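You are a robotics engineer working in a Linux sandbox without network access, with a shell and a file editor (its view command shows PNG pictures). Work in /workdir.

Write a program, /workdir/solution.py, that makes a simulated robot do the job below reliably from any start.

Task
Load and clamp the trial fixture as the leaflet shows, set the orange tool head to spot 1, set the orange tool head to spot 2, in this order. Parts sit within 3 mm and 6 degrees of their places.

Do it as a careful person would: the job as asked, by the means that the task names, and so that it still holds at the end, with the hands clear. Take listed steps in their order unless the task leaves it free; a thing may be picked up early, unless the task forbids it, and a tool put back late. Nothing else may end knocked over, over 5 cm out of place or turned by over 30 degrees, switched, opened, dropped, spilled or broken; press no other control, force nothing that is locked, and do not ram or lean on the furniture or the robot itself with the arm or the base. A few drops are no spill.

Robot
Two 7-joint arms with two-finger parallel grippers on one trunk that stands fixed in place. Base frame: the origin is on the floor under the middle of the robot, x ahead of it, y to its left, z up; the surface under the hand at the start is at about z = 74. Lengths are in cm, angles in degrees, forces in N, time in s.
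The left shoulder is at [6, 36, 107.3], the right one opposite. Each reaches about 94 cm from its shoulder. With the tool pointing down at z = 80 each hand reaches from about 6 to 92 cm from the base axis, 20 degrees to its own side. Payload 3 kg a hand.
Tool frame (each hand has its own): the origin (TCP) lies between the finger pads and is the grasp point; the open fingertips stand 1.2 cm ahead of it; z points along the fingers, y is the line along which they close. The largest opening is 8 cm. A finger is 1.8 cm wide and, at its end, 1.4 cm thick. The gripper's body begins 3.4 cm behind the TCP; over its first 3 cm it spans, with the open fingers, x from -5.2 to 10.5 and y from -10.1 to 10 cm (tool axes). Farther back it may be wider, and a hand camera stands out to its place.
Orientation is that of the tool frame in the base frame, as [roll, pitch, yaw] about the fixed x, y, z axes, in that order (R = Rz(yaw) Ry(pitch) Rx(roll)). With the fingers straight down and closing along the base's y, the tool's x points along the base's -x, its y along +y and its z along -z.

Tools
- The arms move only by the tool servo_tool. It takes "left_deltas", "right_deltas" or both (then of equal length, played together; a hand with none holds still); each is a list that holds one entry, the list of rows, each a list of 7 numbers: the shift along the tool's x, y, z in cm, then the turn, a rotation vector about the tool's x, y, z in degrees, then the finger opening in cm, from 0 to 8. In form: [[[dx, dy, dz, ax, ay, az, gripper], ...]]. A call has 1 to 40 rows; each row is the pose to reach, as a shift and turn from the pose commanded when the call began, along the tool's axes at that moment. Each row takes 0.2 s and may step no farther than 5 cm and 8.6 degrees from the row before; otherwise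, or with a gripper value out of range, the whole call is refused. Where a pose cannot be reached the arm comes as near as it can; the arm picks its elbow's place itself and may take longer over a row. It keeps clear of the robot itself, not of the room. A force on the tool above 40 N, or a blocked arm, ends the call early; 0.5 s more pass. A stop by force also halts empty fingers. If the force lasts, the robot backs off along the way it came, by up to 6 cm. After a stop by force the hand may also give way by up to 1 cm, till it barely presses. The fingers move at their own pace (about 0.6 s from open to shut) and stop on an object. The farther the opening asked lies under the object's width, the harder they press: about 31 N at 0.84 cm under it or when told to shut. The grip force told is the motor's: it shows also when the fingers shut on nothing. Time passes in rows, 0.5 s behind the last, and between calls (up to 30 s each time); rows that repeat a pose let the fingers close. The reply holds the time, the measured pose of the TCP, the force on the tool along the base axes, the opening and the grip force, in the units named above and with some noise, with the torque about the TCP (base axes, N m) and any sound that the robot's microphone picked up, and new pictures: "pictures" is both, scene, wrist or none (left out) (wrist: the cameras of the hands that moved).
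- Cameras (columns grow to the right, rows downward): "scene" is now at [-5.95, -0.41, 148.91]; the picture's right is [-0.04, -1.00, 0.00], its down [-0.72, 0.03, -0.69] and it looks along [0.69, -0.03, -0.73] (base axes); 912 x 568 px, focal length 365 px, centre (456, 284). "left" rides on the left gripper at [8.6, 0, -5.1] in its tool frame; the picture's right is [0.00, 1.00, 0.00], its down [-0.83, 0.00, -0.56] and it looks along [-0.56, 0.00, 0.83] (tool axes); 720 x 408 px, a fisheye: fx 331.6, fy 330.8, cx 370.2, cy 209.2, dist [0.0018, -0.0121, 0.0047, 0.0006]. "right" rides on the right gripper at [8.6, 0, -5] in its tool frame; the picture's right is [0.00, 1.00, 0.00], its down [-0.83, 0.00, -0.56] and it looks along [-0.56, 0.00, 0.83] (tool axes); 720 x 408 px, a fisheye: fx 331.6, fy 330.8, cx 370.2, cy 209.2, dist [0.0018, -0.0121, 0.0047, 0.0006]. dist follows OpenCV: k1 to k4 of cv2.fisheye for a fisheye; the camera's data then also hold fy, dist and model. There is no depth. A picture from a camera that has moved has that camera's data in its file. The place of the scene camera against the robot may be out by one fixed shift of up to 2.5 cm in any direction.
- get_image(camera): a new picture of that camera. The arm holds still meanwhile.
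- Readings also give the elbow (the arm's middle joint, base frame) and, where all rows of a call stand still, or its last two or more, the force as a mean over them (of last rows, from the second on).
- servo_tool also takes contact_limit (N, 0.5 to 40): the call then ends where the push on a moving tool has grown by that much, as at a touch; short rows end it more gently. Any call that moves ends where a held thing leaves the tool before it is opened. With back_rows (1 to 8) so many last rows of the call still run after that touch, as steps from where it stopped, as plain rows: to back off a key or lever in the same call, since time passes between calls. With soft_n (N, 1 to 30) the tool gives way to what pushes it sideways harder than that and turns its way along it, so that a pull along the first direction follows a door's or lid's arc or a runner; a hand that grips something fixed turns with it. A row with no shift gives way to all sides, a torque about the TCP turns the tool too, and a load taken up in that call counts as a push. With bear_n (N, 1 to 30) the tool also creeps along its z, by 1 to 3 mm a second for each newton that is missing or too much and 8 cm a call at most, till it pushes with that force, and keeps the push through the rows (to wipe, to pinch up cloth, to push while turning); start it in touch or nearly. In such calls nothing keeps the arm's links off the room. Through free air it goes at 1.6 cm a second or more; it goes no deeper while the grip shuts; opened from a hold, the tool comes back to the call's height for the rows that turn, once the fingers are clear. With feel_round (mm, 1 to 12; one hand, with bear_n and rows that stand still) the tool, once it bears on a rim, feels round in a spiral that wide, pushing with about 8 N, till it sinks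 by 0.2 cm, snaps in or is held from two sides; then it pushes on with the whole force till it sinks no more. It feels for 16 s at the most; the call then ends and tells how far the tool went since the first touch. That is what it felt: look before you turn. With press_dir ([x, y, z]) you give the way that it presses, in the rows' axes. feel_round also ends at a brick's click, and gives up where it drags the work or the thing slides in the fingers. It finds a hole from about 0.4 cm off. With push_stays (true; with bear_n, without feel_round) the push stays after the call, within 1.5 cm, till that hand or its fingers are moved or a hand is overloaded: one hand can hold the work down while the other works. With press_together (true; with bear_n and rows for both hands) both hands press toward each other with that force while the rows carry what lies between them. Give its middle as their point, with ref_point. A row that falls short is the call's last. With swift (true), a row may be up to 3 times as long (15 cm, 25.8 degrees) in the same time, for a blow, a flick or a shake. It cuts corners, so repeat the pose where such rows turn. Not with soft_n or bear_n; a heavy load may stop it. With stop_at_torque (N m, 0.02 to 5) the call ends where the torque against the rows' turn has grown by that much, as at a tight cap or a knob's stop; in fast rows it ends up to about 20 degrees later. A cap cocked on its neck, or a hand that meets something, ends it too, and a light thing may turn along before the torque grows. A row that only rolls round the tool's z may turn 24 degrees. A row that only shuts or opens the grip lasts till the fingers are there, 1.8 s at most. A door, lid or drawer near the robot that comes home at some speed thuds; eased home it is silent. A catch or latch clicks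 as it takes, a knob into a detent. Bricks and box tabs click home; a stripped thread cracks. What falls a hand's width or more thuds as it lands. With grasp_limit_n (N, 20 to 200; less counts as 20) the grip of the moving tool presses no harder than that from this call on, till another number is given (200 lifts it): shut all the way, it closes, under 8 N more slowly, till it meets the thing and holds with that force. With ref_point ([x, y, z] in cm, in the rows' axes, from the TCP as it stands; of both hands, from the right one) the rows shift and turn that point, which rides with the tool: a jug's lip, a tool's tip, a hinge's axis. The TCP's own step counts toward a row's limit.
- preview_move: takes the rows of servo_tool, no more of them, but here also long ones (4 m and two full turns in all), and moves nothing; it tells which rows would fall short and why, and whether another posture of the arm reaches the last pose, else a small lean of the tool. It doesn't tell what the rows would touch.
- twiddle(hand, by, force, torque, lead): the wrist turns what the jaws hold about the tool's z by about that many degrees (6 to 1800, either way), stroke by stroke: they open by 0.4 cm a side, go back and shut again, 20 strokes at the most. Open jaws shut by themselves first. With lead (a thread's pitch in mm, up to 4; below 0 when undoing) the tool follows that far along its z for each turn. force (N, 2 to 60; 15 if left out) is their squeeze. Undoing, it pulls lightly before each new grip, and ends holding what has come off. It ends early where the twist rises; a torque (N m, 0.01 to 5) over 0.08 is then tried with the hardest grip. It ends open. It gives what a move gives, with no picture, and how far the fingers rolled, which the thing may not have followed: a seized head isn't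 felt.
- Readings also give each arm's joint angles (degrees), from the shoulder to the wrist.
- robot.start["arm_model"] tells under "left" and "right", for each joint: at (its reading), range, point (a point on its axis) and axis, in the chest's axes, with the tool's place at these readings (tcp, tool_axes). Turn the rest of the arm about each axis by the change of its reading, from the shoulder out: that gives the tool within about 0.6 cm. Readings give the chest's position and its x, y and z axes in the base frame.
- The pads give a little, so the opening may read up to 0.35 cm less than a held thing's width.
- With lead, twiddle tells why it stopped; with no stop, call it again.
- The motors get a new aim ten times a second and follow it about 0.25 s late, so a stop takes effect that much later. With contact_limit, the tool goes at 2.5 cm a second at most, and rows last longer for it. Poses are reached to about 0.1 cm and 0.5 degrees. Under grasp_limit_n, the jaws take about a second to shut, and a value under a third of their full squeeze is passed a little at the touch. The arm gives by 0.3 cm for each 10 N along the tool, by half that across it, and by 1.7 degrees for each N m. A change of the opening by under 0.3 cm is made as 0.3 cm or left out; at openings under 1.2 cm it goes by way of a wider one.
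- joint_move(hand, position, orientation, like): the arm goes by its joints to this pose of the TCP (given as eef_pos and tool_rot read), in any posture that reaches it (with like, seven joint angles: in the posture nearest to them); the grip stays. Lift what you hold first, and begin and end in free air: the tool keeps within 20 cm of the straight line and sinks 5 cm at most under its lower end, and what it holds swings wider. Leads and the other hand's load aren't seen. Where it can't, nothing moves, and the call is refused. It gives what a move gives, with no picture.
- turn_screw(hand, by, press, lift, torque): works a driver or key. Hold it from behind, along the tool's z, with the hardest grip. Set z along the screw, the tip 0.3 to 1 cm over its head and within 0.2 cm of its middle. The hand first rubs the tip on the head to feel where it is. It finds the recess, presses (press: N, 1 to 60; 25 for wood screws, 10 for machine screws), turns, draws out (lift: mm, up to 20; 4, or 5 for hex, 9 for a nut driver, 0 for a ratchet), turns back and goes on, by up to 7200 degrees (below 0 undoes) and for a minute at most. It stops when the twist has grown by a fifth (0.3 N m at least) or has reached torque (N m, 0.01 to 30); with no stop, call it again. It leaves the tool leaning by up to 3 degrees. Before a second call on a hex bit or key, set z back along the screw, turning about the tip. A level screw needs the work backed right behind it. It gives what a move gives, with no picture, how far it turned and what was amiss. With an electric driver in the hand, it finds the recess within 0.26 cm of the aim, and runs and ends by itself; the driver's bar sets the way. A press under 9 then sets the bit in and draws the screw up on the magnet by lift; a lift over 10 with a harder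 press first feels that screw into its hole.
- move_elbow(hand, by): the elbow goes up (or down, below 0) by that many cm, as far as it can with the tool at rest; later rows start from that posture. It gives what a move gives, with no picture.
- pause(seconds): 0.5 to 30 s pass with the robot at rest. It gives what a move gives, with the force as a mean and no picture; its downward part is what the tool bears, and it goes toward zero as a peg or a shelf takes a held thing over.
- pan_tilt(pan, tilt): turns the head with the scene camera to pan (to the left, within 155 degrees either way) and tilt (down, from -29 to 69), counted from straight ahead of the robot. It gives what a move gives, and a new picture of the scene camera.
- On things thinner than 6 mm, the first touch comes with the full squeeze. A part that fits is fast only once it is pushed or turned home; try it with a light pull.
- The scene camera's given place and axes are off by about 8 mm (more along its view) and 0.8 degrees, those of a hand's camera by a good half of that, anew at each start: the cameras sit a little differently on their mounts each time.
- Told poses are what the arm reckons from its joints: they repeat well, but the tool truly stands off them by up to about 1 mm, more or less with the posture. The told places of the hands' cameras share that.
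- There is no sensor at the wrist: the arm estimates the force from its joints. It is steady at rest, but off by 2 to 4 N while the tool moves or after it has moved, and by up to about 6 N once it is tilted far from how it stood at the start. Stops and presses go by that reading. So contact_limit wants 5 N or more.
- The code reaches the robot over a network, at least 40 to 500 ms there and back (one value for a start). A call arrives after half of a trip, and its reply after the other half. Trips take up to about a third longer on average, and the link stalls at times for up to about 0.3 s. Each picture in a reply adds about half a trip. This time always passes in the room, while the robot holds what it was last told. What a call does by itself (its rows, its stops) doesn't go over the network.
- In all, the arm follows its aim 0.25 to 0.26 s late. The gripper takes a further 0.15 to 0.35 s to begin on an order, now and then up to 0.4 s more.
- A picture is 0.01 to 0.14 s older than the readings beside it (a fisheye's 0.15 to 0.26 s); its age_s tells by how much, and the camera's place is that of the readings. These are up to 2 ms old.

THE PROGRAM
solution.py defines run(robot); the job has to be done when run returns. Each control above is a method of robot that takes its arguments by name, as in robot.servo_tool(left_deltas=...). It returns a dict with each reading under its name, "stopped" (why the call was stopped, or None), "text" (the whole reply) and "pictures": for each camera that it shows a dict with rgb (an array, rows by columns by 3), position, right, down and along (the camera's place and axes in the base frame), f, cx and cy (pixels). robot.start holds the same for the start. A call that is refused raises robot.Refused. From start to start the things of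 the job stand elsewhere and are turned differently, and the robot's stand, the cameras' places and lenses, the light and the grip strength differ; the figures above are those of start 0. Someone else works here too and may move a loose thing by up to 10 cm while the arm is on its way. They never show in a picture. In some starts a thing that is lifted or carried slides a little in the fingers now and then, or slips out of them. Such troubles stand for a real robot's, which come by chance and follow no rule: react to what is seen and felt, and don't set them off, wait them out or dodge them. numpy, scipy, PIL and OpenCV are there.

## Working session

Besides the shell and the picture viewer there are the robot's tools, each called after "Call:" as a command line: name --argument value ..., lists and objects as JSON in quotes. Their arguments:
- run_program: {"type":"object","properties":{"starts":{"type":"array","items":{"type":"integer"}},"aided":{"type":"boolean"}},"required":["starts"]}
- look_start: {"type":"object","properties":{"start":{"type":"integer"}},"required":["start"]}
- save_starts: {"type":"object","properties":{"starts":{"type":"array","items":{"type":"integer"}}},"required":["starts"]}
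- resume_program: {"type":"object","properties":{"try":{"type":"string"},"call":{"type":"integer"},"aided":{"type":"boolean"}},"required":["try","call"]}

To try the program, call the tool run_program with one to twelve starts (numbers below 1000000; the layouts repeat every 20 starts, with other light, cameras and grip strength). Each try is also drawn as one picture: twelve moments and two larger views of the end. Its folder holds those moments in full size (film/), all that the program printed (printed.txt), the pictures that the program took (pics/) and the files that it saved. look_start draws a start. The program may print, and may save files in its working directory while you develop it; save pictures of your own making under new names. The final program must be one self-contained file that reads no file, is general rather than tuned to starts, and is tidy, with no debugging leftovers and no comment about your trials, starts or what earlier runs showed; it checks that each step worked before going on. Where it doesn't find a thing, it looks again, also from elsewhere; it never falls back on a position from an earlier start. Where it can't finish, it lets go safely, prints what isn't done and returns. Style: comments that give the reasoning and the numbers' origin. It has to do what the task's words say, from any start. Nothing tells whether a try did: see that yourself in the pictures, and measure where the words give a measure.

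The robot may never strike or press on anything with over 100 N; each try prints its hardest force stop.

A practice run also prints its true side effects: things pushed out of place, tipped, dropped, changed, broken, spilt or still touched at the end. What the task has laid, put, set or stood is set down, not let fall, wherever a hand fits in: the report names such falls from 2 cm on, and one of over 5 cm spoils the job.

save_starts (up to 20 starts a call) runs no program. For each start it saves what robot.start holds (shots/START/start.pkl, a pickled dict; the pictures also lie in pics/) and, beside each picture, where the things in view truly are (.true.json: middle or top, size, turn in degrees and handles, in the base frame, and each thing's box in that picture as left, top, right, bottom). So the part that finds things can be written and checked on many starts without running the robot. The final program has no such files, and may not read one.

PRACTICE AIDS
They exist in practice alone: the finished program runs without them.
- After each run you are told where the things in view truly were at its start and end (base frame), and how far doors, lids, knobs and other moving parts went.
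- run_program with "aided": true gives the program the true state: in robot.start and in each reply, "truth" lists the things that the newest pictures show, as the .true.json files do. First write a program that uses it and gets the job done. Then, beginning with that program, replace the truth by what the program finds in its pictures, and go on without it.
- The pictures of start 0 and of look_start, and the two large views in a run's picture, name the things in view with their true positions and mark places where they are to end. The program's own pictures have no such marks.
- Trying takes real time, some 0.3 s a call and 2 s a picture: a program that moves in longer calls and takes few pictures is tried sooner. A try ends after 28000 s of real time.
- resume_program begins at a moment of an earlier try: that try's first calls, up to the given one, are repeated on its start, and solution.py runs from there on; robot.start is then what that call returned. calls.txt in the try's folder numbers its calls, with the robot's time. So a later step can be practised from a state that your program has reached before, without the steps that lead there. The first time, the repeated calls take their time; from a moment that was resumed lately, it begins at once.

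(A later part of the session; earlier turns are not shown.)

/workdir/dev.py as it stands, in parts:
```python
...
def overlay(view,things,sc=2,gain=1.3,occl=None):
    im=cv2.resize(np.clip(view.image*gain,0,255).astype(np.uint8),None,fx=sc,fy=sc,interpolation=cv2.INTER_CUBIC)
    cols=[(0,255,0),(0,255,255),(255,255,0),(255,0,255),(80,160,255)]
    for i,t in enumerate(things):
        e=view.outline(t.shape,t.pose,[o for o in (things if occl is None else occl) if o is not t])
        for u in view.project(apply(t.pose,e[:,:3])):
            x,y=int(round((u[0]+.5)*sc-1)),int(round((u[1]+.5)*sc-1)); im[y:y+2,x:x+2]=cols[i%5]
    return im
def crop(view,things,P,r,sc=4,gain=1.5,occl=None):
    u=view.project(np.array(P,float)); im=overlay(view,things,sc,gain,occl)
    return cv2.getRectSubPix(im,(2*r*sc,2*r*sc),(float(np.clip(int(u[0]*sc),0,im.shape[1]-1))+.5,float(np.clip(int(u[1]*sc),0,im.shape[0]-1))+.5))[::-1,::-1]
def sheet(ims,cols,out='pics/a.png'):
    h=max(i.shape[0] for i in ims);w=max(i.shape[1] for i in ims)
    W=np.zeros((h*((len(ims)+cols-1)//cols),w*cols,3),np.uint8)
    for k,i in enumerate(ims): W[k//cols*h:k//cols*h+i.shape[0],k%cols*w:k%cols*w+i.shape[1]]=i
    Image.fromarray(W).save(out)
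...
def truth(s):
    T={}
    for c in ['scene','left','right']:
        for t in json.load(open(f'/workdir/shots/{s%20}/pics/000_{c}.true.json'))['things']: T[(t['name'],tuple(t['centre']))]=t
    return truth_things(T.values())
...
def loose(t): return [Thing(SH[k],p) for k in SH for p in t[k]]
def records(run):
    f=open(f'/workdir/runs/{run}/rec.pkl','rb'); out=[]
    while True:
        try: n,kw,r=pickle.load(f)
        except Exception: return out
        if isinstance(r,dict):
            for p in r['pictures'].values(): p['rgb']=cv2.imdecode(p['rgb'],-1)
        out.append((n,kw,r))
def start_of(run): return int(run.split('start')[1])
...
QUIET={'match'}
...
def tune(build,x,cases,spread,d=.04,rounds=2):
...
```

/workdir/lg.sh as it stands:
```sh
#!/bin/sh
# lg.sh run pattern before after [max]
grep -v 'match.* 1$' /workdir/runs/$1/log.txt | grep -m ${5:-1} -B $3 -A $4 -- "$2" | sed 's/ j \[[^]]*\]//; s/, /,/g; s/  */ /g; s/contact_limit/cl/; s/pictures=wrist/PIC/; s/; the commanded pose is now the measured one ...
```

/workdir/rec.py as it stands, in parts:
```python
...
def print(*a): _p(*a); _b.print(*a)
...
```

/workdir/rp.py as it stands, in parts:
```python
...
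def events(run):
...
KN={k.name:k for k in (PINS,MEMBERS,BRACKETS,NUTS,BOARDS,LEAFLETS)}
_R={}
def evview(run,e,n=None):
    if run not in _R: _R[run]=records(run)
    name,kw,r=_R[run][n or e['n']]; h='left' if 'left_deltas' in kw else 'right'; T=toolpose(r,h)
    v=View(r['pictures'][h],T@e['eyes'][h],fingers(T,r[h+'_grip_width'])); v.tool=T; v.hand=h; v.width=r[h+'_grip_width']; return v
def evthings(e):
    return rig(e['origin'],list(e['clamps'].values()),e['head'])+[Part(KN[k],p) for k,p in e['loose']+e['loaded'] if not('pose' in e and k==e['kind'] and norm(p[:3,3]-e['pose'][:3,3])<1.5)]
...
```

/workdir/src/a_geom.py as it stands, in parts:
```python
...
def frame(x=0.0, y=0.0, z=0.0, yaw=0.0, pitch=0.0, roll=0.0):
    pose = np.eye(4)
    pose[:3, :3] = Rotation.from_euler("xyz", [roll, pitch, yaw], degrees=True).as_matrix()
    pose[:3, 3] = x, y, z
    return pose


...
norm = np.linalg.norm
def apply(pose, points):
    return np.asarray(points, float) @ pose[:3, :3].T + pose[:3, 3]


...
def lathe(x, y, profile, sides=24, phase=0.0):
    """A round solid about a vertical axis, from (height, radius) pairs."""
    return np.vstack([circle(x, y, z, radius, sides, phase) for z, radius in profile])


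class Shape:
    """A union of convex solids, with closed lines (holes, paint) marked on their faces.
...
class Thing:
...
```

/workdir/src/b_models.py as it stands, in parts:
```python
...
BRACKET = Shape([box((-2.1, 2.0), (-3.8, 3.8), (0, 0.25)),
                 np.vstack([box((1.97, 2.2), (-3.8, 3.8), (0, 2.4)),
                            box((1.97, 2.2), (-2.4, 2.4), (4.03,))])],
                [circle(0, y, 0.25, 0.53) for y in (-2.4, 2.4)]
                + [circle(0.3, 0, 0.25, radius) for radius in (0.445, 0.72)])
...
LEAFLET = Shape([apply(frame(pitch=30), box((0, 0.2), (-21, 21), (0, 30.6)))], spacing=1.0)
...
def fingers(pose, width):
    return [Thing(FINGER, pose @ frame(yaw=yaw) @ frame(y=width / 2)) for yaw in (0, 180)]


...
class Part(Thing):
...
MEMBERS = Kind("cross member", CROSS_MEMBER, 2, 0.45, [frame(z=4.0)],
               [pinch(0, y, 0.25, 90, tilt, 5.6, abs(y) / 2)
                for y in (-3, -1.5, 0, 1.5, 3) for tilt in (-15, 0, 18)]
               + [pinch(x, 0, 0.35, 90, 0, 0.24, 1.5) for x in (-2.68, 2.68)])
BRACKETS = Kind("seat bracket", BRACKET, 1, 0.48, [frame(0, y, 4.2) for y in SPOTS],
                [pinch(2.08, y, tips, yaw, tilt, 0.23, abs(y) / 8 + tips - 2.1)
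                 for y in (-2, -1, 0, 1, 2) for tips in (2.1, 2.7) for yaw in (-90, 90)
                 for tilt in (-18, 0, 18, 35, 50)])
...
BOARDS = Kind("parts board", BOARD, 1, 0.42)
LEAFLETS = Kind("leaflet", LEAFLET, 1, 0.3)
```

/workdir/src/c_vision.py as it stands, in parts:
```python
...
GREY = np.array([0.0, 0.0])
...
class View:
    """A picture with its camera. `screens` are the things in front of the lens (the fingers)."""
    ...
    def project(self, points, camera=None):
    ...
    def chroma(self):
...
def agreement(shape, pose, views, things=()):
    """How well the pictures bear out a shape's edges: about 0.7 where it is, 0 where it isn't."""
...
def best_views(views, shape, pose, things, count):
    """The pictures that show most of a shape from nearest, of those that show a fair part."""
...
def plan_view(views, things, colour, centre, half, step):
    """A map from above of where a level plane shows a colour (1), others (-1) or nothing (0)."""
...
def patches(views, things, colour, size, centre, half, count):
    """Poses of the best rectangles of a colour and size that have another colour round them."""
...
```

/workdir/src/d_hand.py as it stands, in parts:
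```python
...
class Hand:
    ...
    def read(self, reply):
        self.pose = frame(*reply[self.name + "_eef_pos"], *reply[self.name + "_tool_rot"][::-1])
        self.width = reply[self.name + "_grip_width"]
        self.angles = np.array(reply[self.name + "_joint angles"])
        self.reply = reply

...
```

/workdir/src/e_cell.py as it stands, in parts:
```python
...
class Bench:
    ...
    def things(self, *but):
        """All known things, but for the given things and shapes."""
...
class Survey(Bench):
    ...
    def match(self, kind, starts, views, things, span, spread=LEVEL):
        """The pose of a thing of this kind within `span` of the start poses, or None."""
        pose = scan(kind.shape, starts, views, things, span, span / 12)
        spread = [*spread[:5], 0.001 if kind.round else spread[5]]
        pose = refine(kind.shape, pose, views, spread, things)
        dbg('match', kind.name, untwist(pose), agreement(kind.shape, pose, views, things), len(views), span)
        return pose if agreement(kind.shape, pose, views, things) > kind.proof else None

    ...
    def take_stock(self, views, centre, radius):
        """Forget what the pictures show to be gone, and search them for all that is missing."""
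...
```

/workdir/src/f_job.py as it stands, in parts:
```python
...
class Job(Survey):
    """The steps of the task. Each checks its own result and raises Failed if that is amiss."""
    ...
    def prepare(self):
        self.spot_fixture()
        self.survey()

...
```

```bash
cd /workdir; sed -i 's/| cut -c1-210/| sed "s,the force on the tool changed by as much.*,TOUCH,; s,stopped in row,row,; s, (.... hand):,,; s, (right hand):,," | cut -c1-190/' lg.sh; grep -h 'bracket' runs/009_start59/log.txt | head -8 | cut -c1-150; for s in 43 44; do ./lg.sh 009_start$s 'above\|40 N\|over' 4 2; echo; done; ./lg.sh 009_start50 'short: None' 1 0 3; grep -B1 'short: None' runs/009_start50/log.txt | grep -o 'j \[.*\]'
```

```text
  . match seat bracket [ 37.26  14.57  73.98   0.     0.   -36.61] 0.71 4 1
  . match seat bracket [  27.98  -37.93   74.     -0.      0.   -179.94] 0.23 1 1
  . match seat bracket [ 83.29 -17.08  74.    -0.     0.   -90.78] 0.22 3 1
  . match seat bracket [  27.93   63.72   74.     -0.      0.   -178.11] 0.24 1 1
  . match seat bracket [ 27.98 -39.84  74.     0.     0.   179.97] 0.21 1 1
  . match seat bracket [ 37.22  14.63  73.96   0.    -0.   -35.94] 0.68 3 0.6
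  . match seat bracket [ 81.41 -15.02  74.     0.     0.     5.47] 0.26 4 1
  . match seat bracket [ 83.23 -16.67  73.99   0.     0.   -77.83] 0.19 4 1
 . aim [61.96 -2.13 79.66] 0.23 0.21
 # 152 384.1 r [61.93,-2.08,82.16] [179.9,-0.3,179.9] w 1.82 f [-0.3,-0.9,-0.7] 
 # 153 387.2 r [61.95,-2.1,79.69] [179.9,-0.3,-179.6] w 1.82 f [-0.4,-1.7,3.8] cl=6 
 . left 0.13 [-0.01 0.03 0.03]
 # 154 388.4 r [61.94,-2.06,79.69] [-180.0,-0.3,-179.7] w 3.34 f [-0.2,-1.0,0.9] row 1 the force on the tool passed its limit at 40 N (the readings are from after the stop) 
 # 155 390.5 r [61.91,-2.09,85.73] [-180.0,-0.3,-179.7] w 3.34 f [-0.5,-0.3,1.0] 
 # 156 391.4 r [61.91,-2.08,85.72] [-180.0,-0.3,-179.7] w 3.34 f [-0.5,-0.3,0.9] PIC 

 . aim [62.06 16.09 79.78] 0.23 0.12
 # 170 469.0 r [62.03,16.07,82.26] [179.9,0.0,179.5] w 1.85 f [3.3,-0.5,1.8] 
 # 171 472.3 r [62.12,16.1,79.81] [179.9,0.0,-180.0] w 1.85 f [1.7,0.0,4.1] cl=6 
 . left 0.13 [0.06 0.01 0.03]
 # 172 473.7 r [62.1,16.04,79.76] [179.9,0.0,-180.0] w 3.24 f [0.5,-0.9,3.0] row 1 the force on the tool passed its limit at 40 N (the readings are from after the stop) 
 # 173 475.9 r [62.11,16.08,85.81] [179.9,0.0,-180.0] w 3.24 f [1.6,0.8,-2.9] 
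 # 174 477.0 r [62.11,16.08,85.79] [179.9,0.0,-180.0] w 3.24 f [1.5,0.7,-2.8] PIC 

 # 107 293.7 r [53.82,12.66,91.98] [179.9,-34.1,-111.5] w 0.22 f [-1.7,0.2,-0.1] 
load seat bracket 2: the right arm stopped short: None
 # 108 295.5 r [53.97,12.26,92.01] [-179.9,-33.9,-115.8] w 0.22 f [-3.1,0.4,-3.1] 
load seat bracket 2: the right arm stopped short: None
 # 109 297.2 r [54.32,11.47,92.0] [-179.9,-33.7,-123.0] w 0.22 f [-1.6,-0.3,-1.9] 
load seat bracket 2: the right arm stopped short: None
j [45, 73, 18, 23, -27, 118, -18]
j [44, 71, 17, 26, -24, 117, -15]
j [43, 70, 14, 27, -18, 117, -9]
```

```bash
cd /workdir && for s in 44 54; do ./lg.sh 009_start$s '^load' 3 0 2 | grep -v '^load'; grep -h stock runs/009_start$s/log.txt | sed "s/('eaflet[^)]*)//; s/(' board[^)]*)//; s/, /,/g" | tail -n +2; done; grep -c feel_round runs/009*/log.txt | cut -d: -f2 | tr '\n' ' '
```

```text
 # 123 343.5 r [56.76,-25.11,78.99] [180.0,0.0,166.7] w 1.85 f [1.4,-0.4,-0.8] 
 . aside [45.01 -8.02 74. -0. 0. 59.94] 2
 # 124 348.4 r [45.02,-8.01,81.5] [-179.8,-0.3,-120.0] w 0.0 f [2.2,-3.4,1.0] row 17 the held thing left the tool 
--
 # 151 423.9 r [61.29,-32.31,77.93] [179.8,-0.3,157.4] w 3.34 f [1.9,-0.4,1.3] cl=6 
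 # 152 425.7 r [61.28,-32.31,77.91] [179.8,-0.3,157.4] w 1.85 f [2.0,-0.3,1.4] 
 # 153 427.4 r [61.33,-32.32,78.99] [179.8,-0.3,157.4] w 0.0 f [0.1,-0.9,-2.7] row 4 the held thing left the tool 
  . stock  ('ld nut',62.6,-26.5,76.6,20.7) ('ld nut',55.4,-30.9,76.6,1.8) ('ld nut',61.2,-32.3,76.6,41.0) ('ld nut',45.7,-8.8,74.0,-3.8)
  . stock  ('ld nut',62.6,-26.4,76.6,20.9) ('ld nut',55.4,-30.9,76.6,3.6) ('ld nut',61.2,-32.4,76.6,39.3)
 # 42 139.8 r [69.36,-43.81,77.79] [179.6,-15.0,-164.8] w 1.1 f [-0.2,0.7,3.1] 
 # 43 141.6 r [69.4,-43.83,78.85] [179.6,-15.0,-164.8] w 1.1 f [0.2,0.7,1.5] 
 # 44 145.7 r [68.56,-21.27,87.56] [179.8,-15.5,-101.6] w 0.0 f [0.5,-0.5,3.5] row 16 the held thing left the tool 
  . stock   ('member',73.0,-18.1,74.0,96.1) ('racket',51.2,10.8,73.9,72.1) ('racket',58.6,47.0,74.0,-154.3) ('ld nut',65.0,-27.5,76.5,34.1) ('ld nut',59.0,-33.5,76.6,16.9) ('ld nut',65.0,-33.5,76.6,51.2) ('ld nut',59.0,-27.5,76.6,-0.1) ('ng pin',84.9,-26.3,74.0,0.0) ('ng pin',68.9,-26.2,75.7,-0.0)
0 1 2 2 0 0 1 0 1 1 0 2 
```

```bash
cd /workdir && cat > t20.py <<'E'
from rp import *
R=records('009_start43')
for n in (153,154): print([l for l in R[n][2]['text'].split('\n') if 'right_' in l and ('force' in l or 'torq' in l) or 'stop' in l or 'hear' in l], list(R[n][2])[-6:])
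R=records('009_start54'); ims=[r['pictures']['right']['rgb'][::-1,::-1] for n,kw,r in R[44:54] if r['pictures']][:2]
R=records('009_start59'); ims+=[r['pictures']['left']['rgb'][::-1,::-1] for n,kw,r in R[1:22] if 'left' in r['pictures']][-2:]
sheet(ims,2)
E
python t20.py
```

```text
['right_contact_force: [-0.4, -1.7, 3.8]', 'right_ft_torque: [0.05, -0.15, -0.18]', 'right_grasp_force: 39.2'] ['right_elbow', "right joints allow a turn about the tool's z of", 'chest position', 'chest axes', 'head pan, tilt', 'pictures']
['right_contact_force: [-0.2, -1.0, 0.9]', 'right_mean force: [-0.9, -1.52, 5.04]', 'right_ft_torque: [0.05, -0.13, -0.14]', 'right_grasp_force: 0.1', 'stops so far: 1, the hardest at 40 N', 'stopped in row 1 (right hand): the force on the tool passed its limit at 40 N (the readings are from after the stop); the commanded pose is now the measured one'] ['chest position', 'chest axes', 'head pan, tilt', 'stops so far', 'stopped in row 1 (right hand)', 'pictures']
```

View /workdir/pics/a.png

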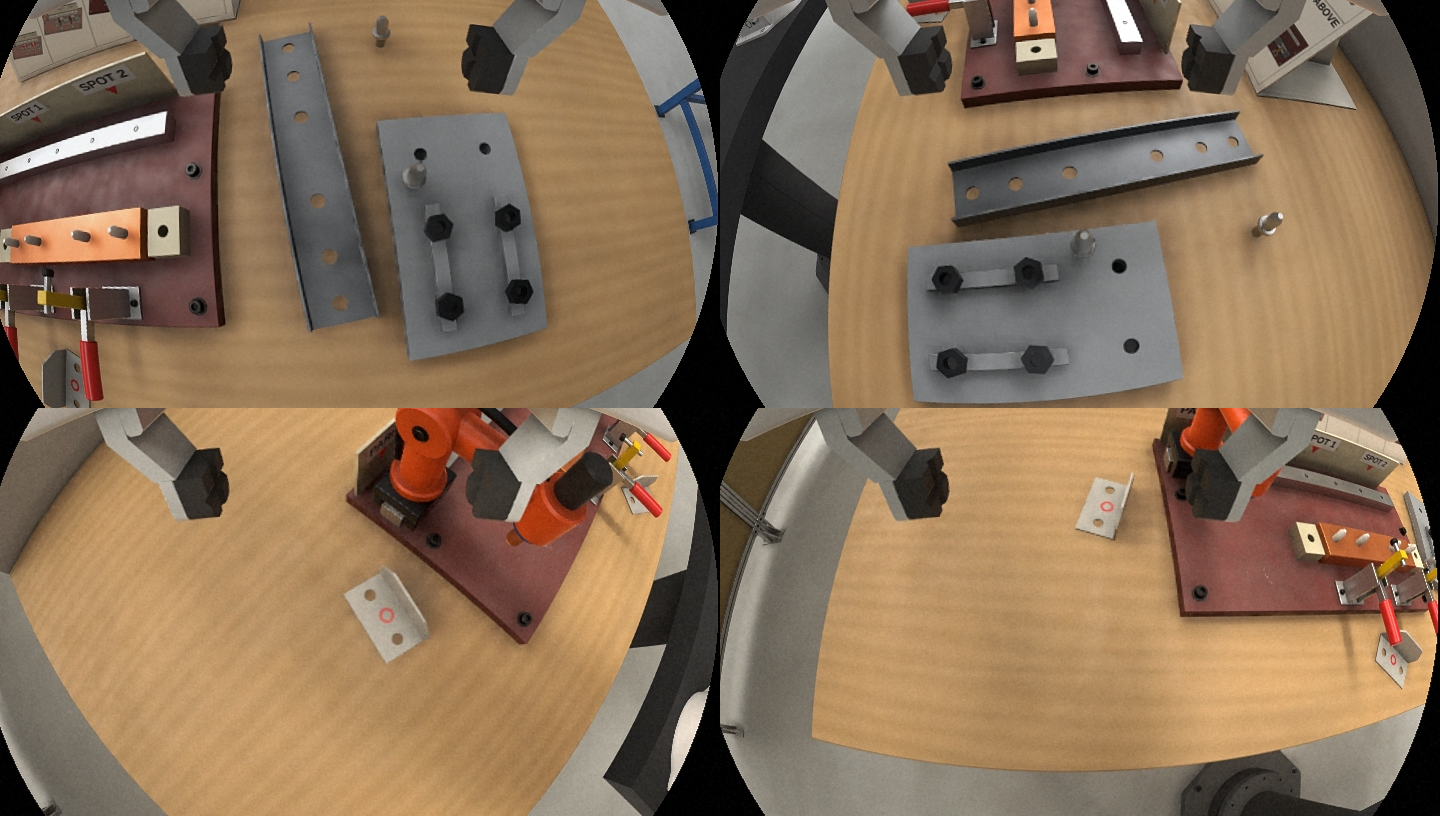

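```bash
cd /workdir && cat >> rp.py <<'E'
def surveyed(run):
    """a Job with the run's overview pictures, using the current code"""
    R=records(run)
    class Rb: start=R[0][2]
    job=Job(Rb); Q=[r for n,kw,r in R if kw.get('pictures')]
    def look(hand,*a):
        hand.read(Q.pop(0)); return View(hand.reply["pictures"][hand.name], hand.pose @ hand.eye, fingers(hand.pose, hand.width))
    job.look=look; job.take_stock=lambda *a:None; job.prepare(); del job.take_stock
    return job
QUIET.add('calib')
E
cat > t21.py <<'E'
from rp import *
ims=[]
for run in sorted(os.listdir('runs'))[-16:]:
    job=surveyed(run); t=truth(start_of(run)); job.loose=[Part(BOARDS,t['board'][0]),Part(MEMBERS,t['cross'][0])]
    c=apply(job.origin,[0,-12,.25]); P=patches(job.overview,job.things(),GREY,BRACKETS.size,c,80,30)
    print(run,[([k for k,p in enumerate(P) if norm(p[:2,3]-b[:2,3])<3],[ (v.chroma[tuple(v.project(apply(b,[-1,1,.25])).astype(int)[::-1])]).round(2).tolist() for v in best_views(job.overview,BRACKET,b,job.things(),1)].__repr__()[:0]+str(np.array([v.chroma[tuple(v.project(apply(b,[-1,1,.25])).astype(int)[::-1])] for v in best_views(job.overview,BRACKET,b,job.things(),1)])[0])) for b in t['bracket']],len(P))
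    if run[-2:] in('59','20'):
        im,g=plan_view(job.overview,job.things(),GREY,c,80,.25); ims.append(np.dstack([(im*127+127).astype(np.uint8)[::-1,::-1]]*3))
sheet(ims,2)
E
python t21.py
```

```text
008_start20 [([2], '[0.1 0.1]'), ([0], '[0.09 0.11]')] 30
008_start22 [([1], '[0.11 0.12]'), ([0], '[0.07 0.11]')] 30
008_start31 [([0], '[0.08 0.09]'), ([1], '[0.07 0.1 ]')] 30
008_start37 [([3], '[0.1  0.12]'), ([0, 26], '[0.1  0.12]')] 30
009_start43 [([0], '[0.1  0.11]'), ([1], '[0.09 0.08]')] 30
009_start44 [([1, 23], '[0.09 0.11]'), ([0, 7], '[0.07 0.09]')] 30
009_start46 [([0], '[0.1  0.12]'), ([1], '[0.08 0.09]')] 30
009_start49 [([1], '[0.09 0.12]'), ([0], '[0.08 0.09]')] 30
009_start50 [([2], '[0.09 0.12]'), ([0], '[0.07 0.09]')] 30
009_start51 [([0], '[0.07 0.08]'), ([1], '[0.06 0.1 ]')] 30
009_start52 [([0], '[0.08 0.11]'), ([1], '[0.13 0.14]')] 30
009_start53 [([0], '[0.1 0.1]'), ([1], '[0.07 0.1 ]')] 30
009_start54 [([1], '[0.09 0.1 ]'), ([0], '[0.07 0.12]')] 30
009_start55 [([1], '[0.09 0.12]'), ([0, 22], '[0.08 0.12]')] 30
009_start56 [([1], '[0.09 0.11]'), ([0], '[0.09 0.11]')] 30
009_start59 [([4], '[0.1  0.09]'), ([0], '[0.09 0.09]')] 30
```

View /workdir/pics/a.png

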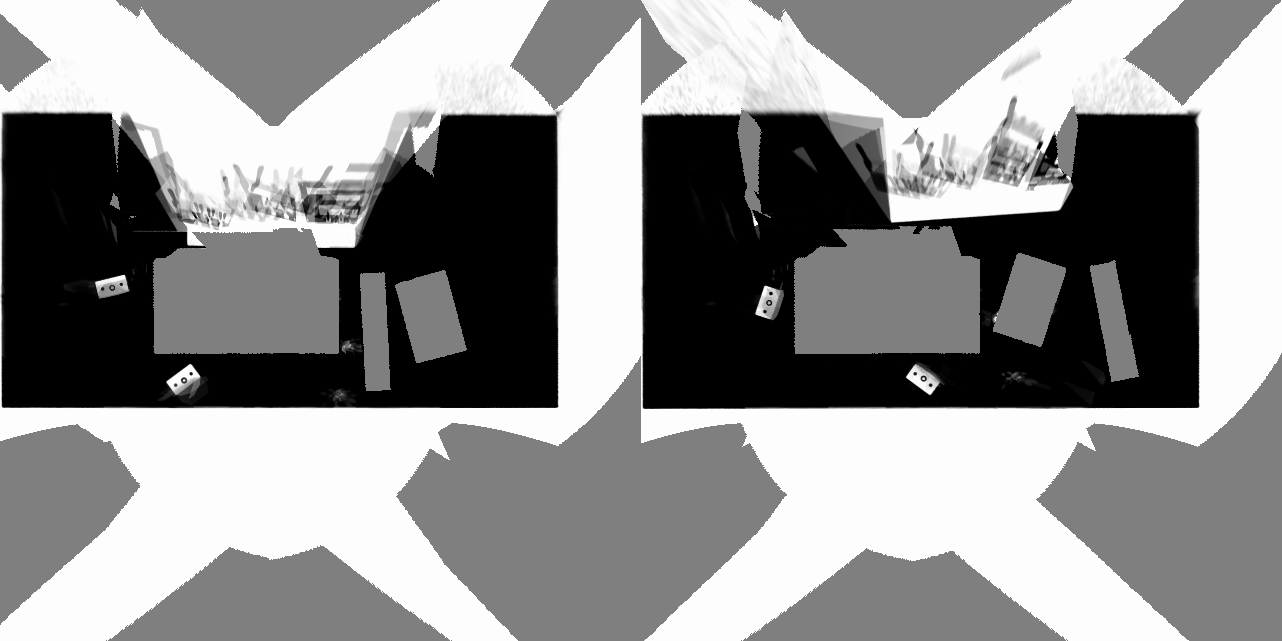

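```bash
cd /workdir && cat > t22.py <<'E'
import re,glob,sys,numpy as np
np.set_printoptions(precision=2,suppress=True,linewidth=170)
num=lambda s:np.array(re.findall(r'-?\d+\.?\d*',s),float)
S={}
for f in sorted(sum([glob.glob(f'runs/{a}*/log.txt') for a in sys.argv[1:]],[])):
    for l in open(f):
        if '. choose' in l: k=l.split()[3]
        if 'hold same' in l:
            v=num(l); S.setdefault(('hold',k),[]).append(max(v[6],v[13]))
            if v[13]>v[6]+.05 or abs(v[:3]).max()>.08: print(f[5:16],k,v[:6],v[6],v[7:13],v[13])
        m=re.match(r'  \. match \w+ (\w+) .*\] (\S+) (\d) (\S+)',l)
        if m and m[4] in('1.2','0.4','0.12'): S.setdefault((m[4],m[1]),[]).append(float(m[2]))
for k in sorted(S): print(k,len(S[k]),np.sort(S[k])[:6],np.median(S[k]).round(2))
E
python t22.py 008 009
```

```text
009_start44 member [ 0.   -0.01  0.23  0.01 -0.19  0.15] 0.75 [-0.01 -0.01  0.25 -0.03 -0.12  0.15] 0.76
009_start49 pin [ 0.01  0.01  0.01 -0.01 -0.08 -0.  ] 0.21 [-0.88  0.01  0.89 -0.14  1.26 -0.  ] 0.32
009_start51 bracket [0.15 0.   0.13 0.19 0.46 0.03] 0.76 [ 0.2  -0.    0.16  0.06 -0.21  0.07] 0.76
009_start54 member [ 0.07 -0.01  0.11  0.02  0.03  0.05] 0.3 [ 0.02 -0.01  0.57 -0.02  0.    0.12] 0.77
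009_start56 pin [-0.   -0.    0.05  0.2  -0.05  0.  ] 0.52 [-0.19 -0.01  0.18  0.15  1.01 -0.  ] 0.58
009_start56 nut [ 0.07 -0.    0.11  0.02  0.06 -0.05] 0.45 [ 0.06 -0.    0.12  0.03  0.07 -0.06] 0.45
('0.12', 'bracket') 30 [0.69 0.72 0.72 0.72 0.72 0.73] 0.78
('0.12', 'member') 16 [0.6  0.67 0.69 0.69 0.7  0.71] 0.75
('0.12', 'nut') 69 [0.32 0.38 0.39 0.39 0.41 0.41] 0.51
('0.12', 'pin') 32 [0.48 0.5  0.5  0.5  0.52 0.53] 0.57
('0.4', 'bracket') 37 [0.56 0.56 0.57 0.57 0.58 0.64] 0.8
('0.4', 'member') 16 [0.57 0.6  0.68 0.69 0.71 0.72] 0.74
('0.4', 'nut') 63 [0.5  0.55 0.57 0.59 0.6  0.62] 0.73
('0.4', 'pin') 33 [0.45 0.45 0.47 0.48 0.49 0.5 ] 0.6
('1.2', 'bracket') 37 [0.64 0.67 0.67 0.68 0.69 0.7 ] 0.81
('1.2', 'member') 16 [0.64 0.65 0.65 0.67 0.7  0.7 ] 0.72
('1.2', 'nut') 63 [0.53 0.54 0.56 0.56 0.56 0.56] 0.7
('1.2', 'pin') 33 [0.4  0.42 0.45 0.46 0.47 0.49] 0.58
('hold', 'bracket') 30 [0.74 0.76 0.77 0.77 0.78 0.79] 0.82
('hold', 'member') 17 [0.57 0.6  0.65 0.65 0.67 0.67] 0.77
('hold', 'nut') 60 [0.35 0.35 0.36 0.38 0.39 0.39] 0.48
('hold', 'pin') 35 [0.27 0.29 0.32 0.32 0.32 0.32] 0.46
```

```bash
cd /workdir && export OMP_NUM_THREADS=1 OPENBLAS_NUM_THREADS=1; (python rp.py 009_start49 009_start56 009_start44 & python rp.py 009_start54 009_start51 009_start43; wait) >/dev/null
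./lg.sh 009_start49 'slid \[-0.88' 0 16 | grep -v PIC
cat > t18.py <<'E'
from rp import *
ims=[]
for kind in ('locating pin','weld nut'):
 for run in ('009_start49','009_start56','008_start22'):
  for e in [e for e in events(run) if e.get('kind')==kind and e['what']!='match'][:2]:
        v=evview(run,e); ims.append(crop(v,[Part(KN[e['kind']],e['pose'])],apply(v.tool,[0,0,1.2]),52,3,1.3,evthings(e)))
 for run in ('009_start49','009_start56','008_start22'):
  for e in [e for e in events(run) if e.get('kind')==kind and e['up']=='check_seat'][:2]:
        v=evview(run,e); ims.append(crop(v,[Part(KN[e['kind']],e['pose'])],apply(e['pose'],KN[kind].shape.middle),52,3,1.3,evthings(e)))
sheet(ims,6)
E
python t18.py
```

```text
 . hold same [ 0.01 0.01 0.01 -0.01 -0.08 -0. ] 0.21 slid [-0.88 0.01 0.89 -0.14 1.26 -0. ] 0.32
 . aim [62.48 20.61 80.23] 1.14 1.5
 # 47 142.7 l [62.46,20.64,84.19] [-179.9,1.4,59.7] w 1.09 f [-0.1,0.5,-0.4] 
 . hold same [-0. 0.01 0.01 -0.03 -0.02 -0.01] 0.29 slid [-0.04 0.01 0.04 -0.02 0.1 -0.01] 0.29
 . aim [62.46 20.62 80.24] 0.04 0.32
 # 49 145.6 l [62.47,20.61,82.72] [-179.9,1.4,59.7] w 1.09 f [0.0,-1.7,-0.7] 
 # 50 148.1 l [62.48,20.55,81.3] [-179.9,1.4,60.2] w 1.09 f [-0.7,0.0,-1.1] cl=6 row 9 TOUCH
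 # 51 165.4 l [62.26,20.61,81.29] [179.6,1.2,58.8] w 1.09 f [-1.2,-1.8,5.2] bear_n=10 feel_round=3 
 . left 1.05 [-0.2 -0.01 1.05]
 # 52 167.4 l [62.15,20.67,83.81] [-179.9,1.1,60.2] w 1.09 f [-0.7,1.5,-0.9] 
 . hold same [-0. 0.01 -0. -0.04 -0.01 -0.02] 0.32 slid [ 0.4 0. -0.53 0.04 0.82 -0.01] 0.32
 . aim [62.47 20.61 80.21] 0.51 0.26
 # 54 170.1 l [62.41,20.63,84.17] [-179.9,1.1,60.2] w 1.09 f [0.3,0.1,-2.5] 
 . hold same [-0. -0.01 -0.01 -0.04 0.04 0.01] 0.3 slid [ 0.38 -0.01 -0.51 0.16 0.96 -0.01] 0.32
```

View /workdir/pics/a.png

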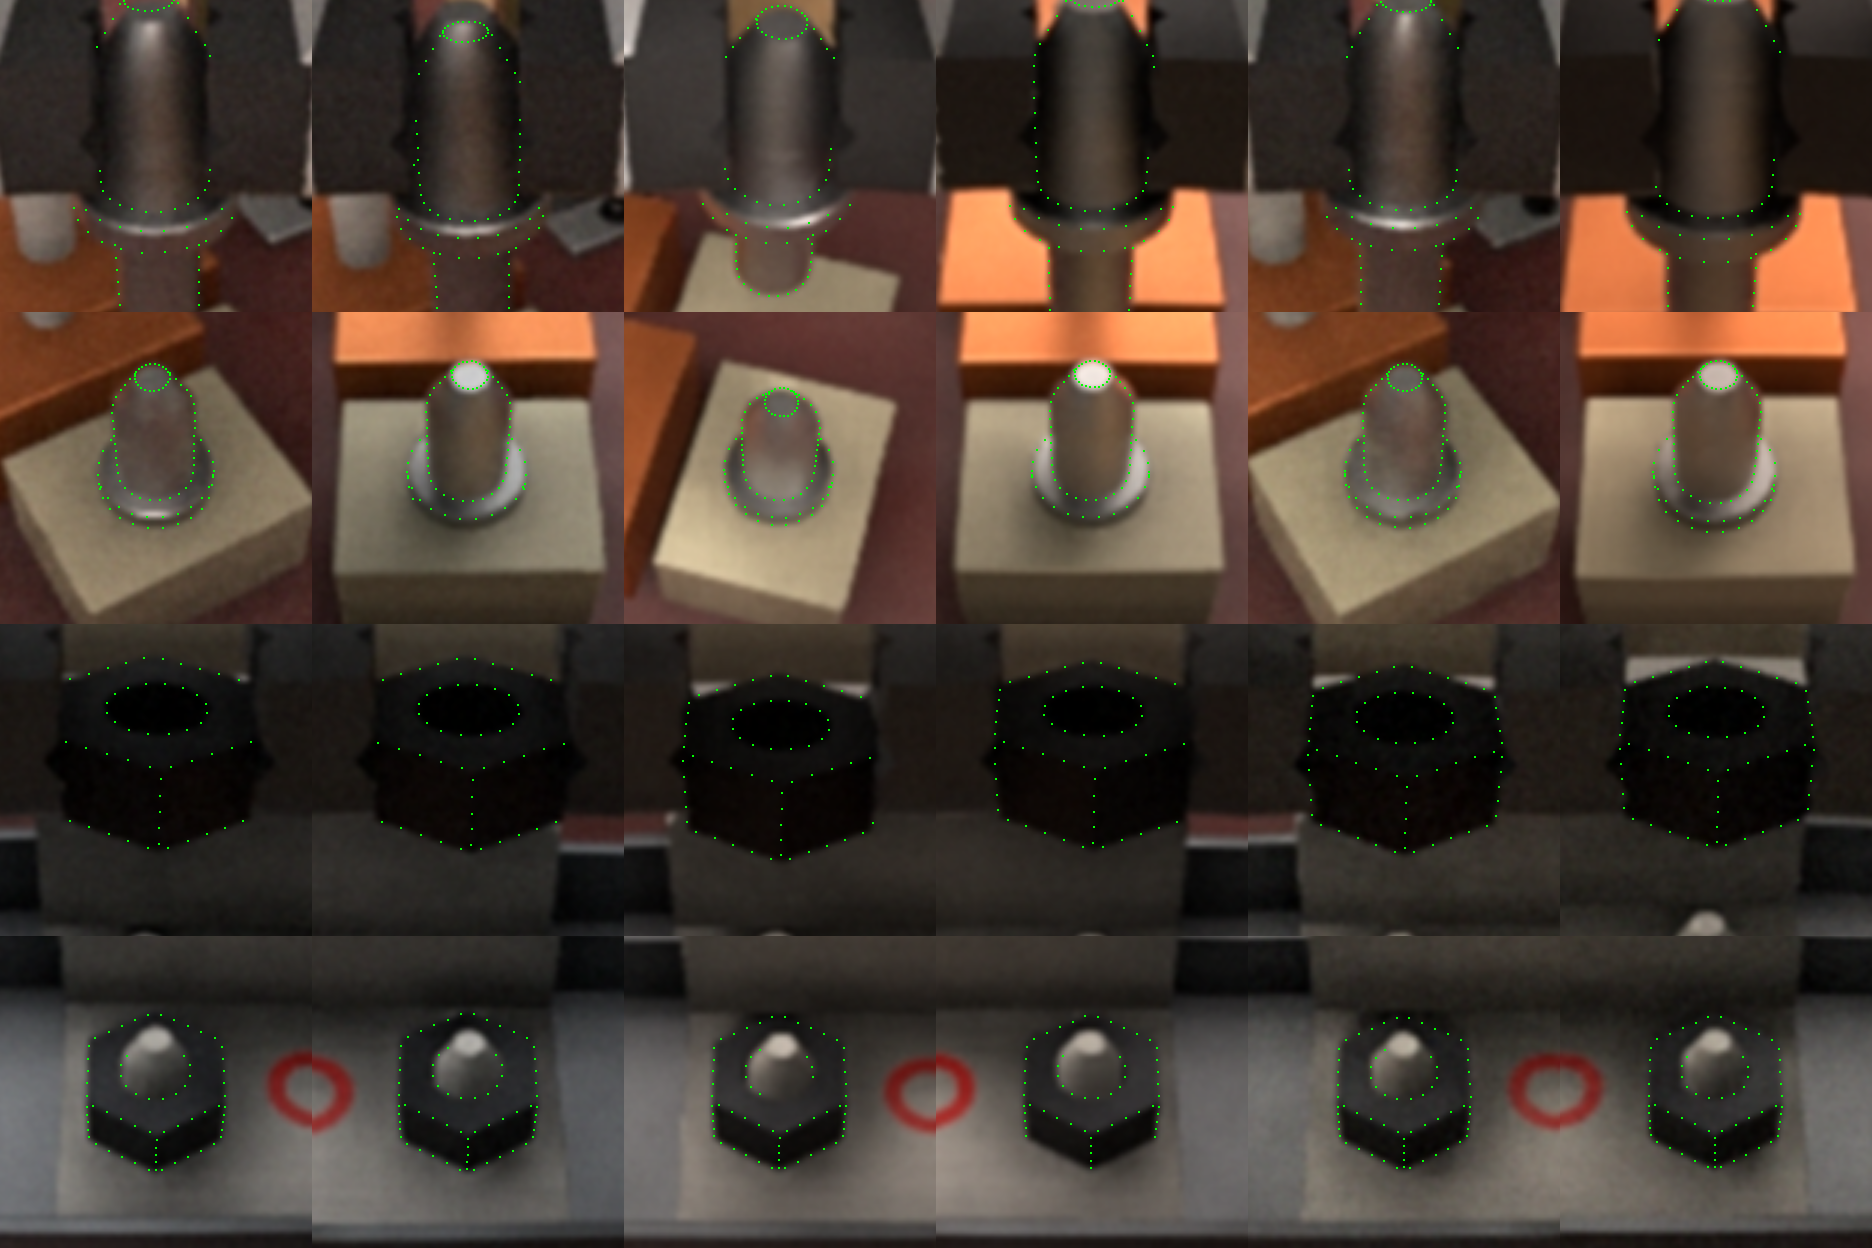

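```bash
cd /workdir && cat > t23.py <<'E'
from rp import *
M={' board':'board','member':'cross','racket':'bracket','ld nut':'nut','ng pin':'pin'}
for f in sorted(sum([glob.glob(f'runs/{a}*/log.txt') for a in sys.argv[1:]],[])):
    t=truth(start_of(f.split('/')[1])); l=[l for l in open(f) if '. stock' in l][0]; S=eval('['+l.split('stock')[1].replace(') (','),(')+']')
    print(f[14:-8],len(S),[(s[0],round(float(d),1)) for s in S if s[0] in M for d in [min(norm(p[:3,3]-s[1:4]) for p in t[M[s[0]]])] if d>.3],end='; ')
E
python t23.py 008 009; cat > t19.py <<'E'
from rp import *
runs=[r for r in sorted(os.listdir('runs')) if os.path.exists(f'runs/{r}/ev.pkl')]
def cases(kind,up,z):
    out=[]
    for run in runs:
        for e in events(run):
            if e.get('kind')==kind and e['up']==up:
                p=e['pose'].copy()
                if z is not None: p[2,3]=e['origin'][2,3]+z
                if abs(p[2,3]-e['pose'][2,3])<.3: out.append((p,[evview(run,e)],evthings(e)))
        import rp; rp._R.clear()
    return out
def pin(a,b,c,d,h1,h2,h3): return Shape([lathe(0,0,[(0,a),(h1,a)]),lathe(0,0,[(h1,b),(h2,b)]),lathe(0,0,[(h2,c),(h3,c),(4.3,d)])],spacing=.2)
x=tune(pin,[.48,.9,.59,.24,1.8,2.1,3.6],cases('locating pin','pick',0)[1::2],[1,1,.002,.01,.01,.001],.02,3)
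E
python t19.py
```

```text
20 11 []; 22 11 []; 31 11 []; 37 11 []; 43 11 []; 44 10 []; 46 11 []; 49 11 []; 50 11 []; 51 10 []; 52 11 []; 53 11 []; 54 11 []; 55 11 []; 56 11 []; 59 10 []; [0.48, 0.9, 0.59, 0.247, 1.775, 2.14, 3.638] 0.67
[0.477, 0.883, 0.591, 0.248, 1.757, 2.18, 3.663] 0.595
[0.477, 0.871, 0.591, 0.248, 1.757, 2.203, 3.675] 0.568
```

```bash
cd /workdir && grep -h 'match leaflet' runs/009_start44/log.txt runs/009_start51/log.txt | awk '{print $(NF-2)}' | tr '\n' ' '; for r in runs/00[89]*; do grep -h 'match leaflet' $r/log.txt | awk '{print $(NF-2)}' | sort -r | head -1; done | tr '\n' ' '
cat > t21.py <<'E'
from rp import *
import cProfile,pstats
job=surveyed('009_start44'); L=Thing(LEAFLET,job.origin@frame(21.4,-4.8,0,-17))
V=best_views(job.overview,LEAFLET,L.pose,job.things(),4); print([round(agreement(LEAFLET,L.pose,[v],job.things()),2) for v in job.overview])
sheet([overlay(v,[L],1,1.1,job.things())[::-1,::-1] for v in V+job.overview[:1]][:4],2)
job.loose.append(Part(LEAFLETS,L.pose))
cProfile.run('job.take_stock(job.overview,apply(job.origin,[0,-12,0]),72)','o3'); pstats.Stats('o3').sort_stats('cumtime').print_stats(16)
E
python t21.py | cut -c1-130 | grep -v '^$'
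```

```text
0.21 0.54 0.51 0.72 0.78 0.69 0.75 0.68 0.7 0.77 0.62 0.75 0.72 0.69 0.62 0.73 0.78 0.75 0.62 [np.float64(0.4), np.float64(0.66), np.float64(0.57), np.float64(0.4), 0.0, 0.0, np.float64(0.41), np.float64(0.4), np.float64(0.5
  . stock ('eaflet', 83.4, 7.2, 74.1, -17.1) (' board', 61.9, -29.4, 74.0, -13.2) ('member', 57.2, -12.1, 74.0, 97.2) ('racket', 4
Thu Dec 24 03:21:07 2026    o3
         8544992 function calls (8544982 primitive calls) in 18.652 seconds
   Ordered by: cumulative time
   List reduced from 238 to 16 due to restriction <16>
   ncalls  tottime  percall  cumtime  percall filename:lineno(function)
        1    0.000    0.000   18.652   18.652 {built-in method builtins.exec}
        1    0.000    0.000   18.651   18.651 <string>:1(<module>)
        1    0.002    0.002   18.651   18.651 /workdir/src/e_cell.py:263(take_stock)
      477    0.006    0.000   16.042    0.034 /workdir/src/e_cell.py:247(follow)
    12703    0.782    0.000    7.889    0.001 /workdir/src/c_vision.py:61(sees)
      577    0.444    0.001    7.606    0.013 /workdir/src/c_vision.py:170(scan)
     4093    0.237    0.000    5.513    0.001 /workdir/src/c_vision.py:70(outline)
      100    0.002    0.000    5.352    0.054 /workdir/src/e_cell.py:239(match)
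   110748    2.048    0.000    3.921    0.000 /workdir/src/a_geom.py:131(hides)
   731781    3.689    0.000    3.689    0.000 {method 'reduce' of 'numpy.ufunc' objects}
     3326    0.391    0.000    3.596    0.001 /workdir/src/c_vision.py:86(support)
      615    0.033    0.000    3.037    0.005 /workdir/src/c_vision.py:161(best_views)
    42257    0.777    0.000    2.678    0.000 /workdir/src/c_vision.py:51(project)
      100    0.002    0.000    2.654    0.027 /workdir/src/c_vision.py:241(refine)
      689    0.016    0.000    2.646    0.004 /workdir/src/c_vision.py:149(agreement)
      100    0.076    0.001    2.644    0.026 /workdir/src/c_vision.py:194(fit)
```

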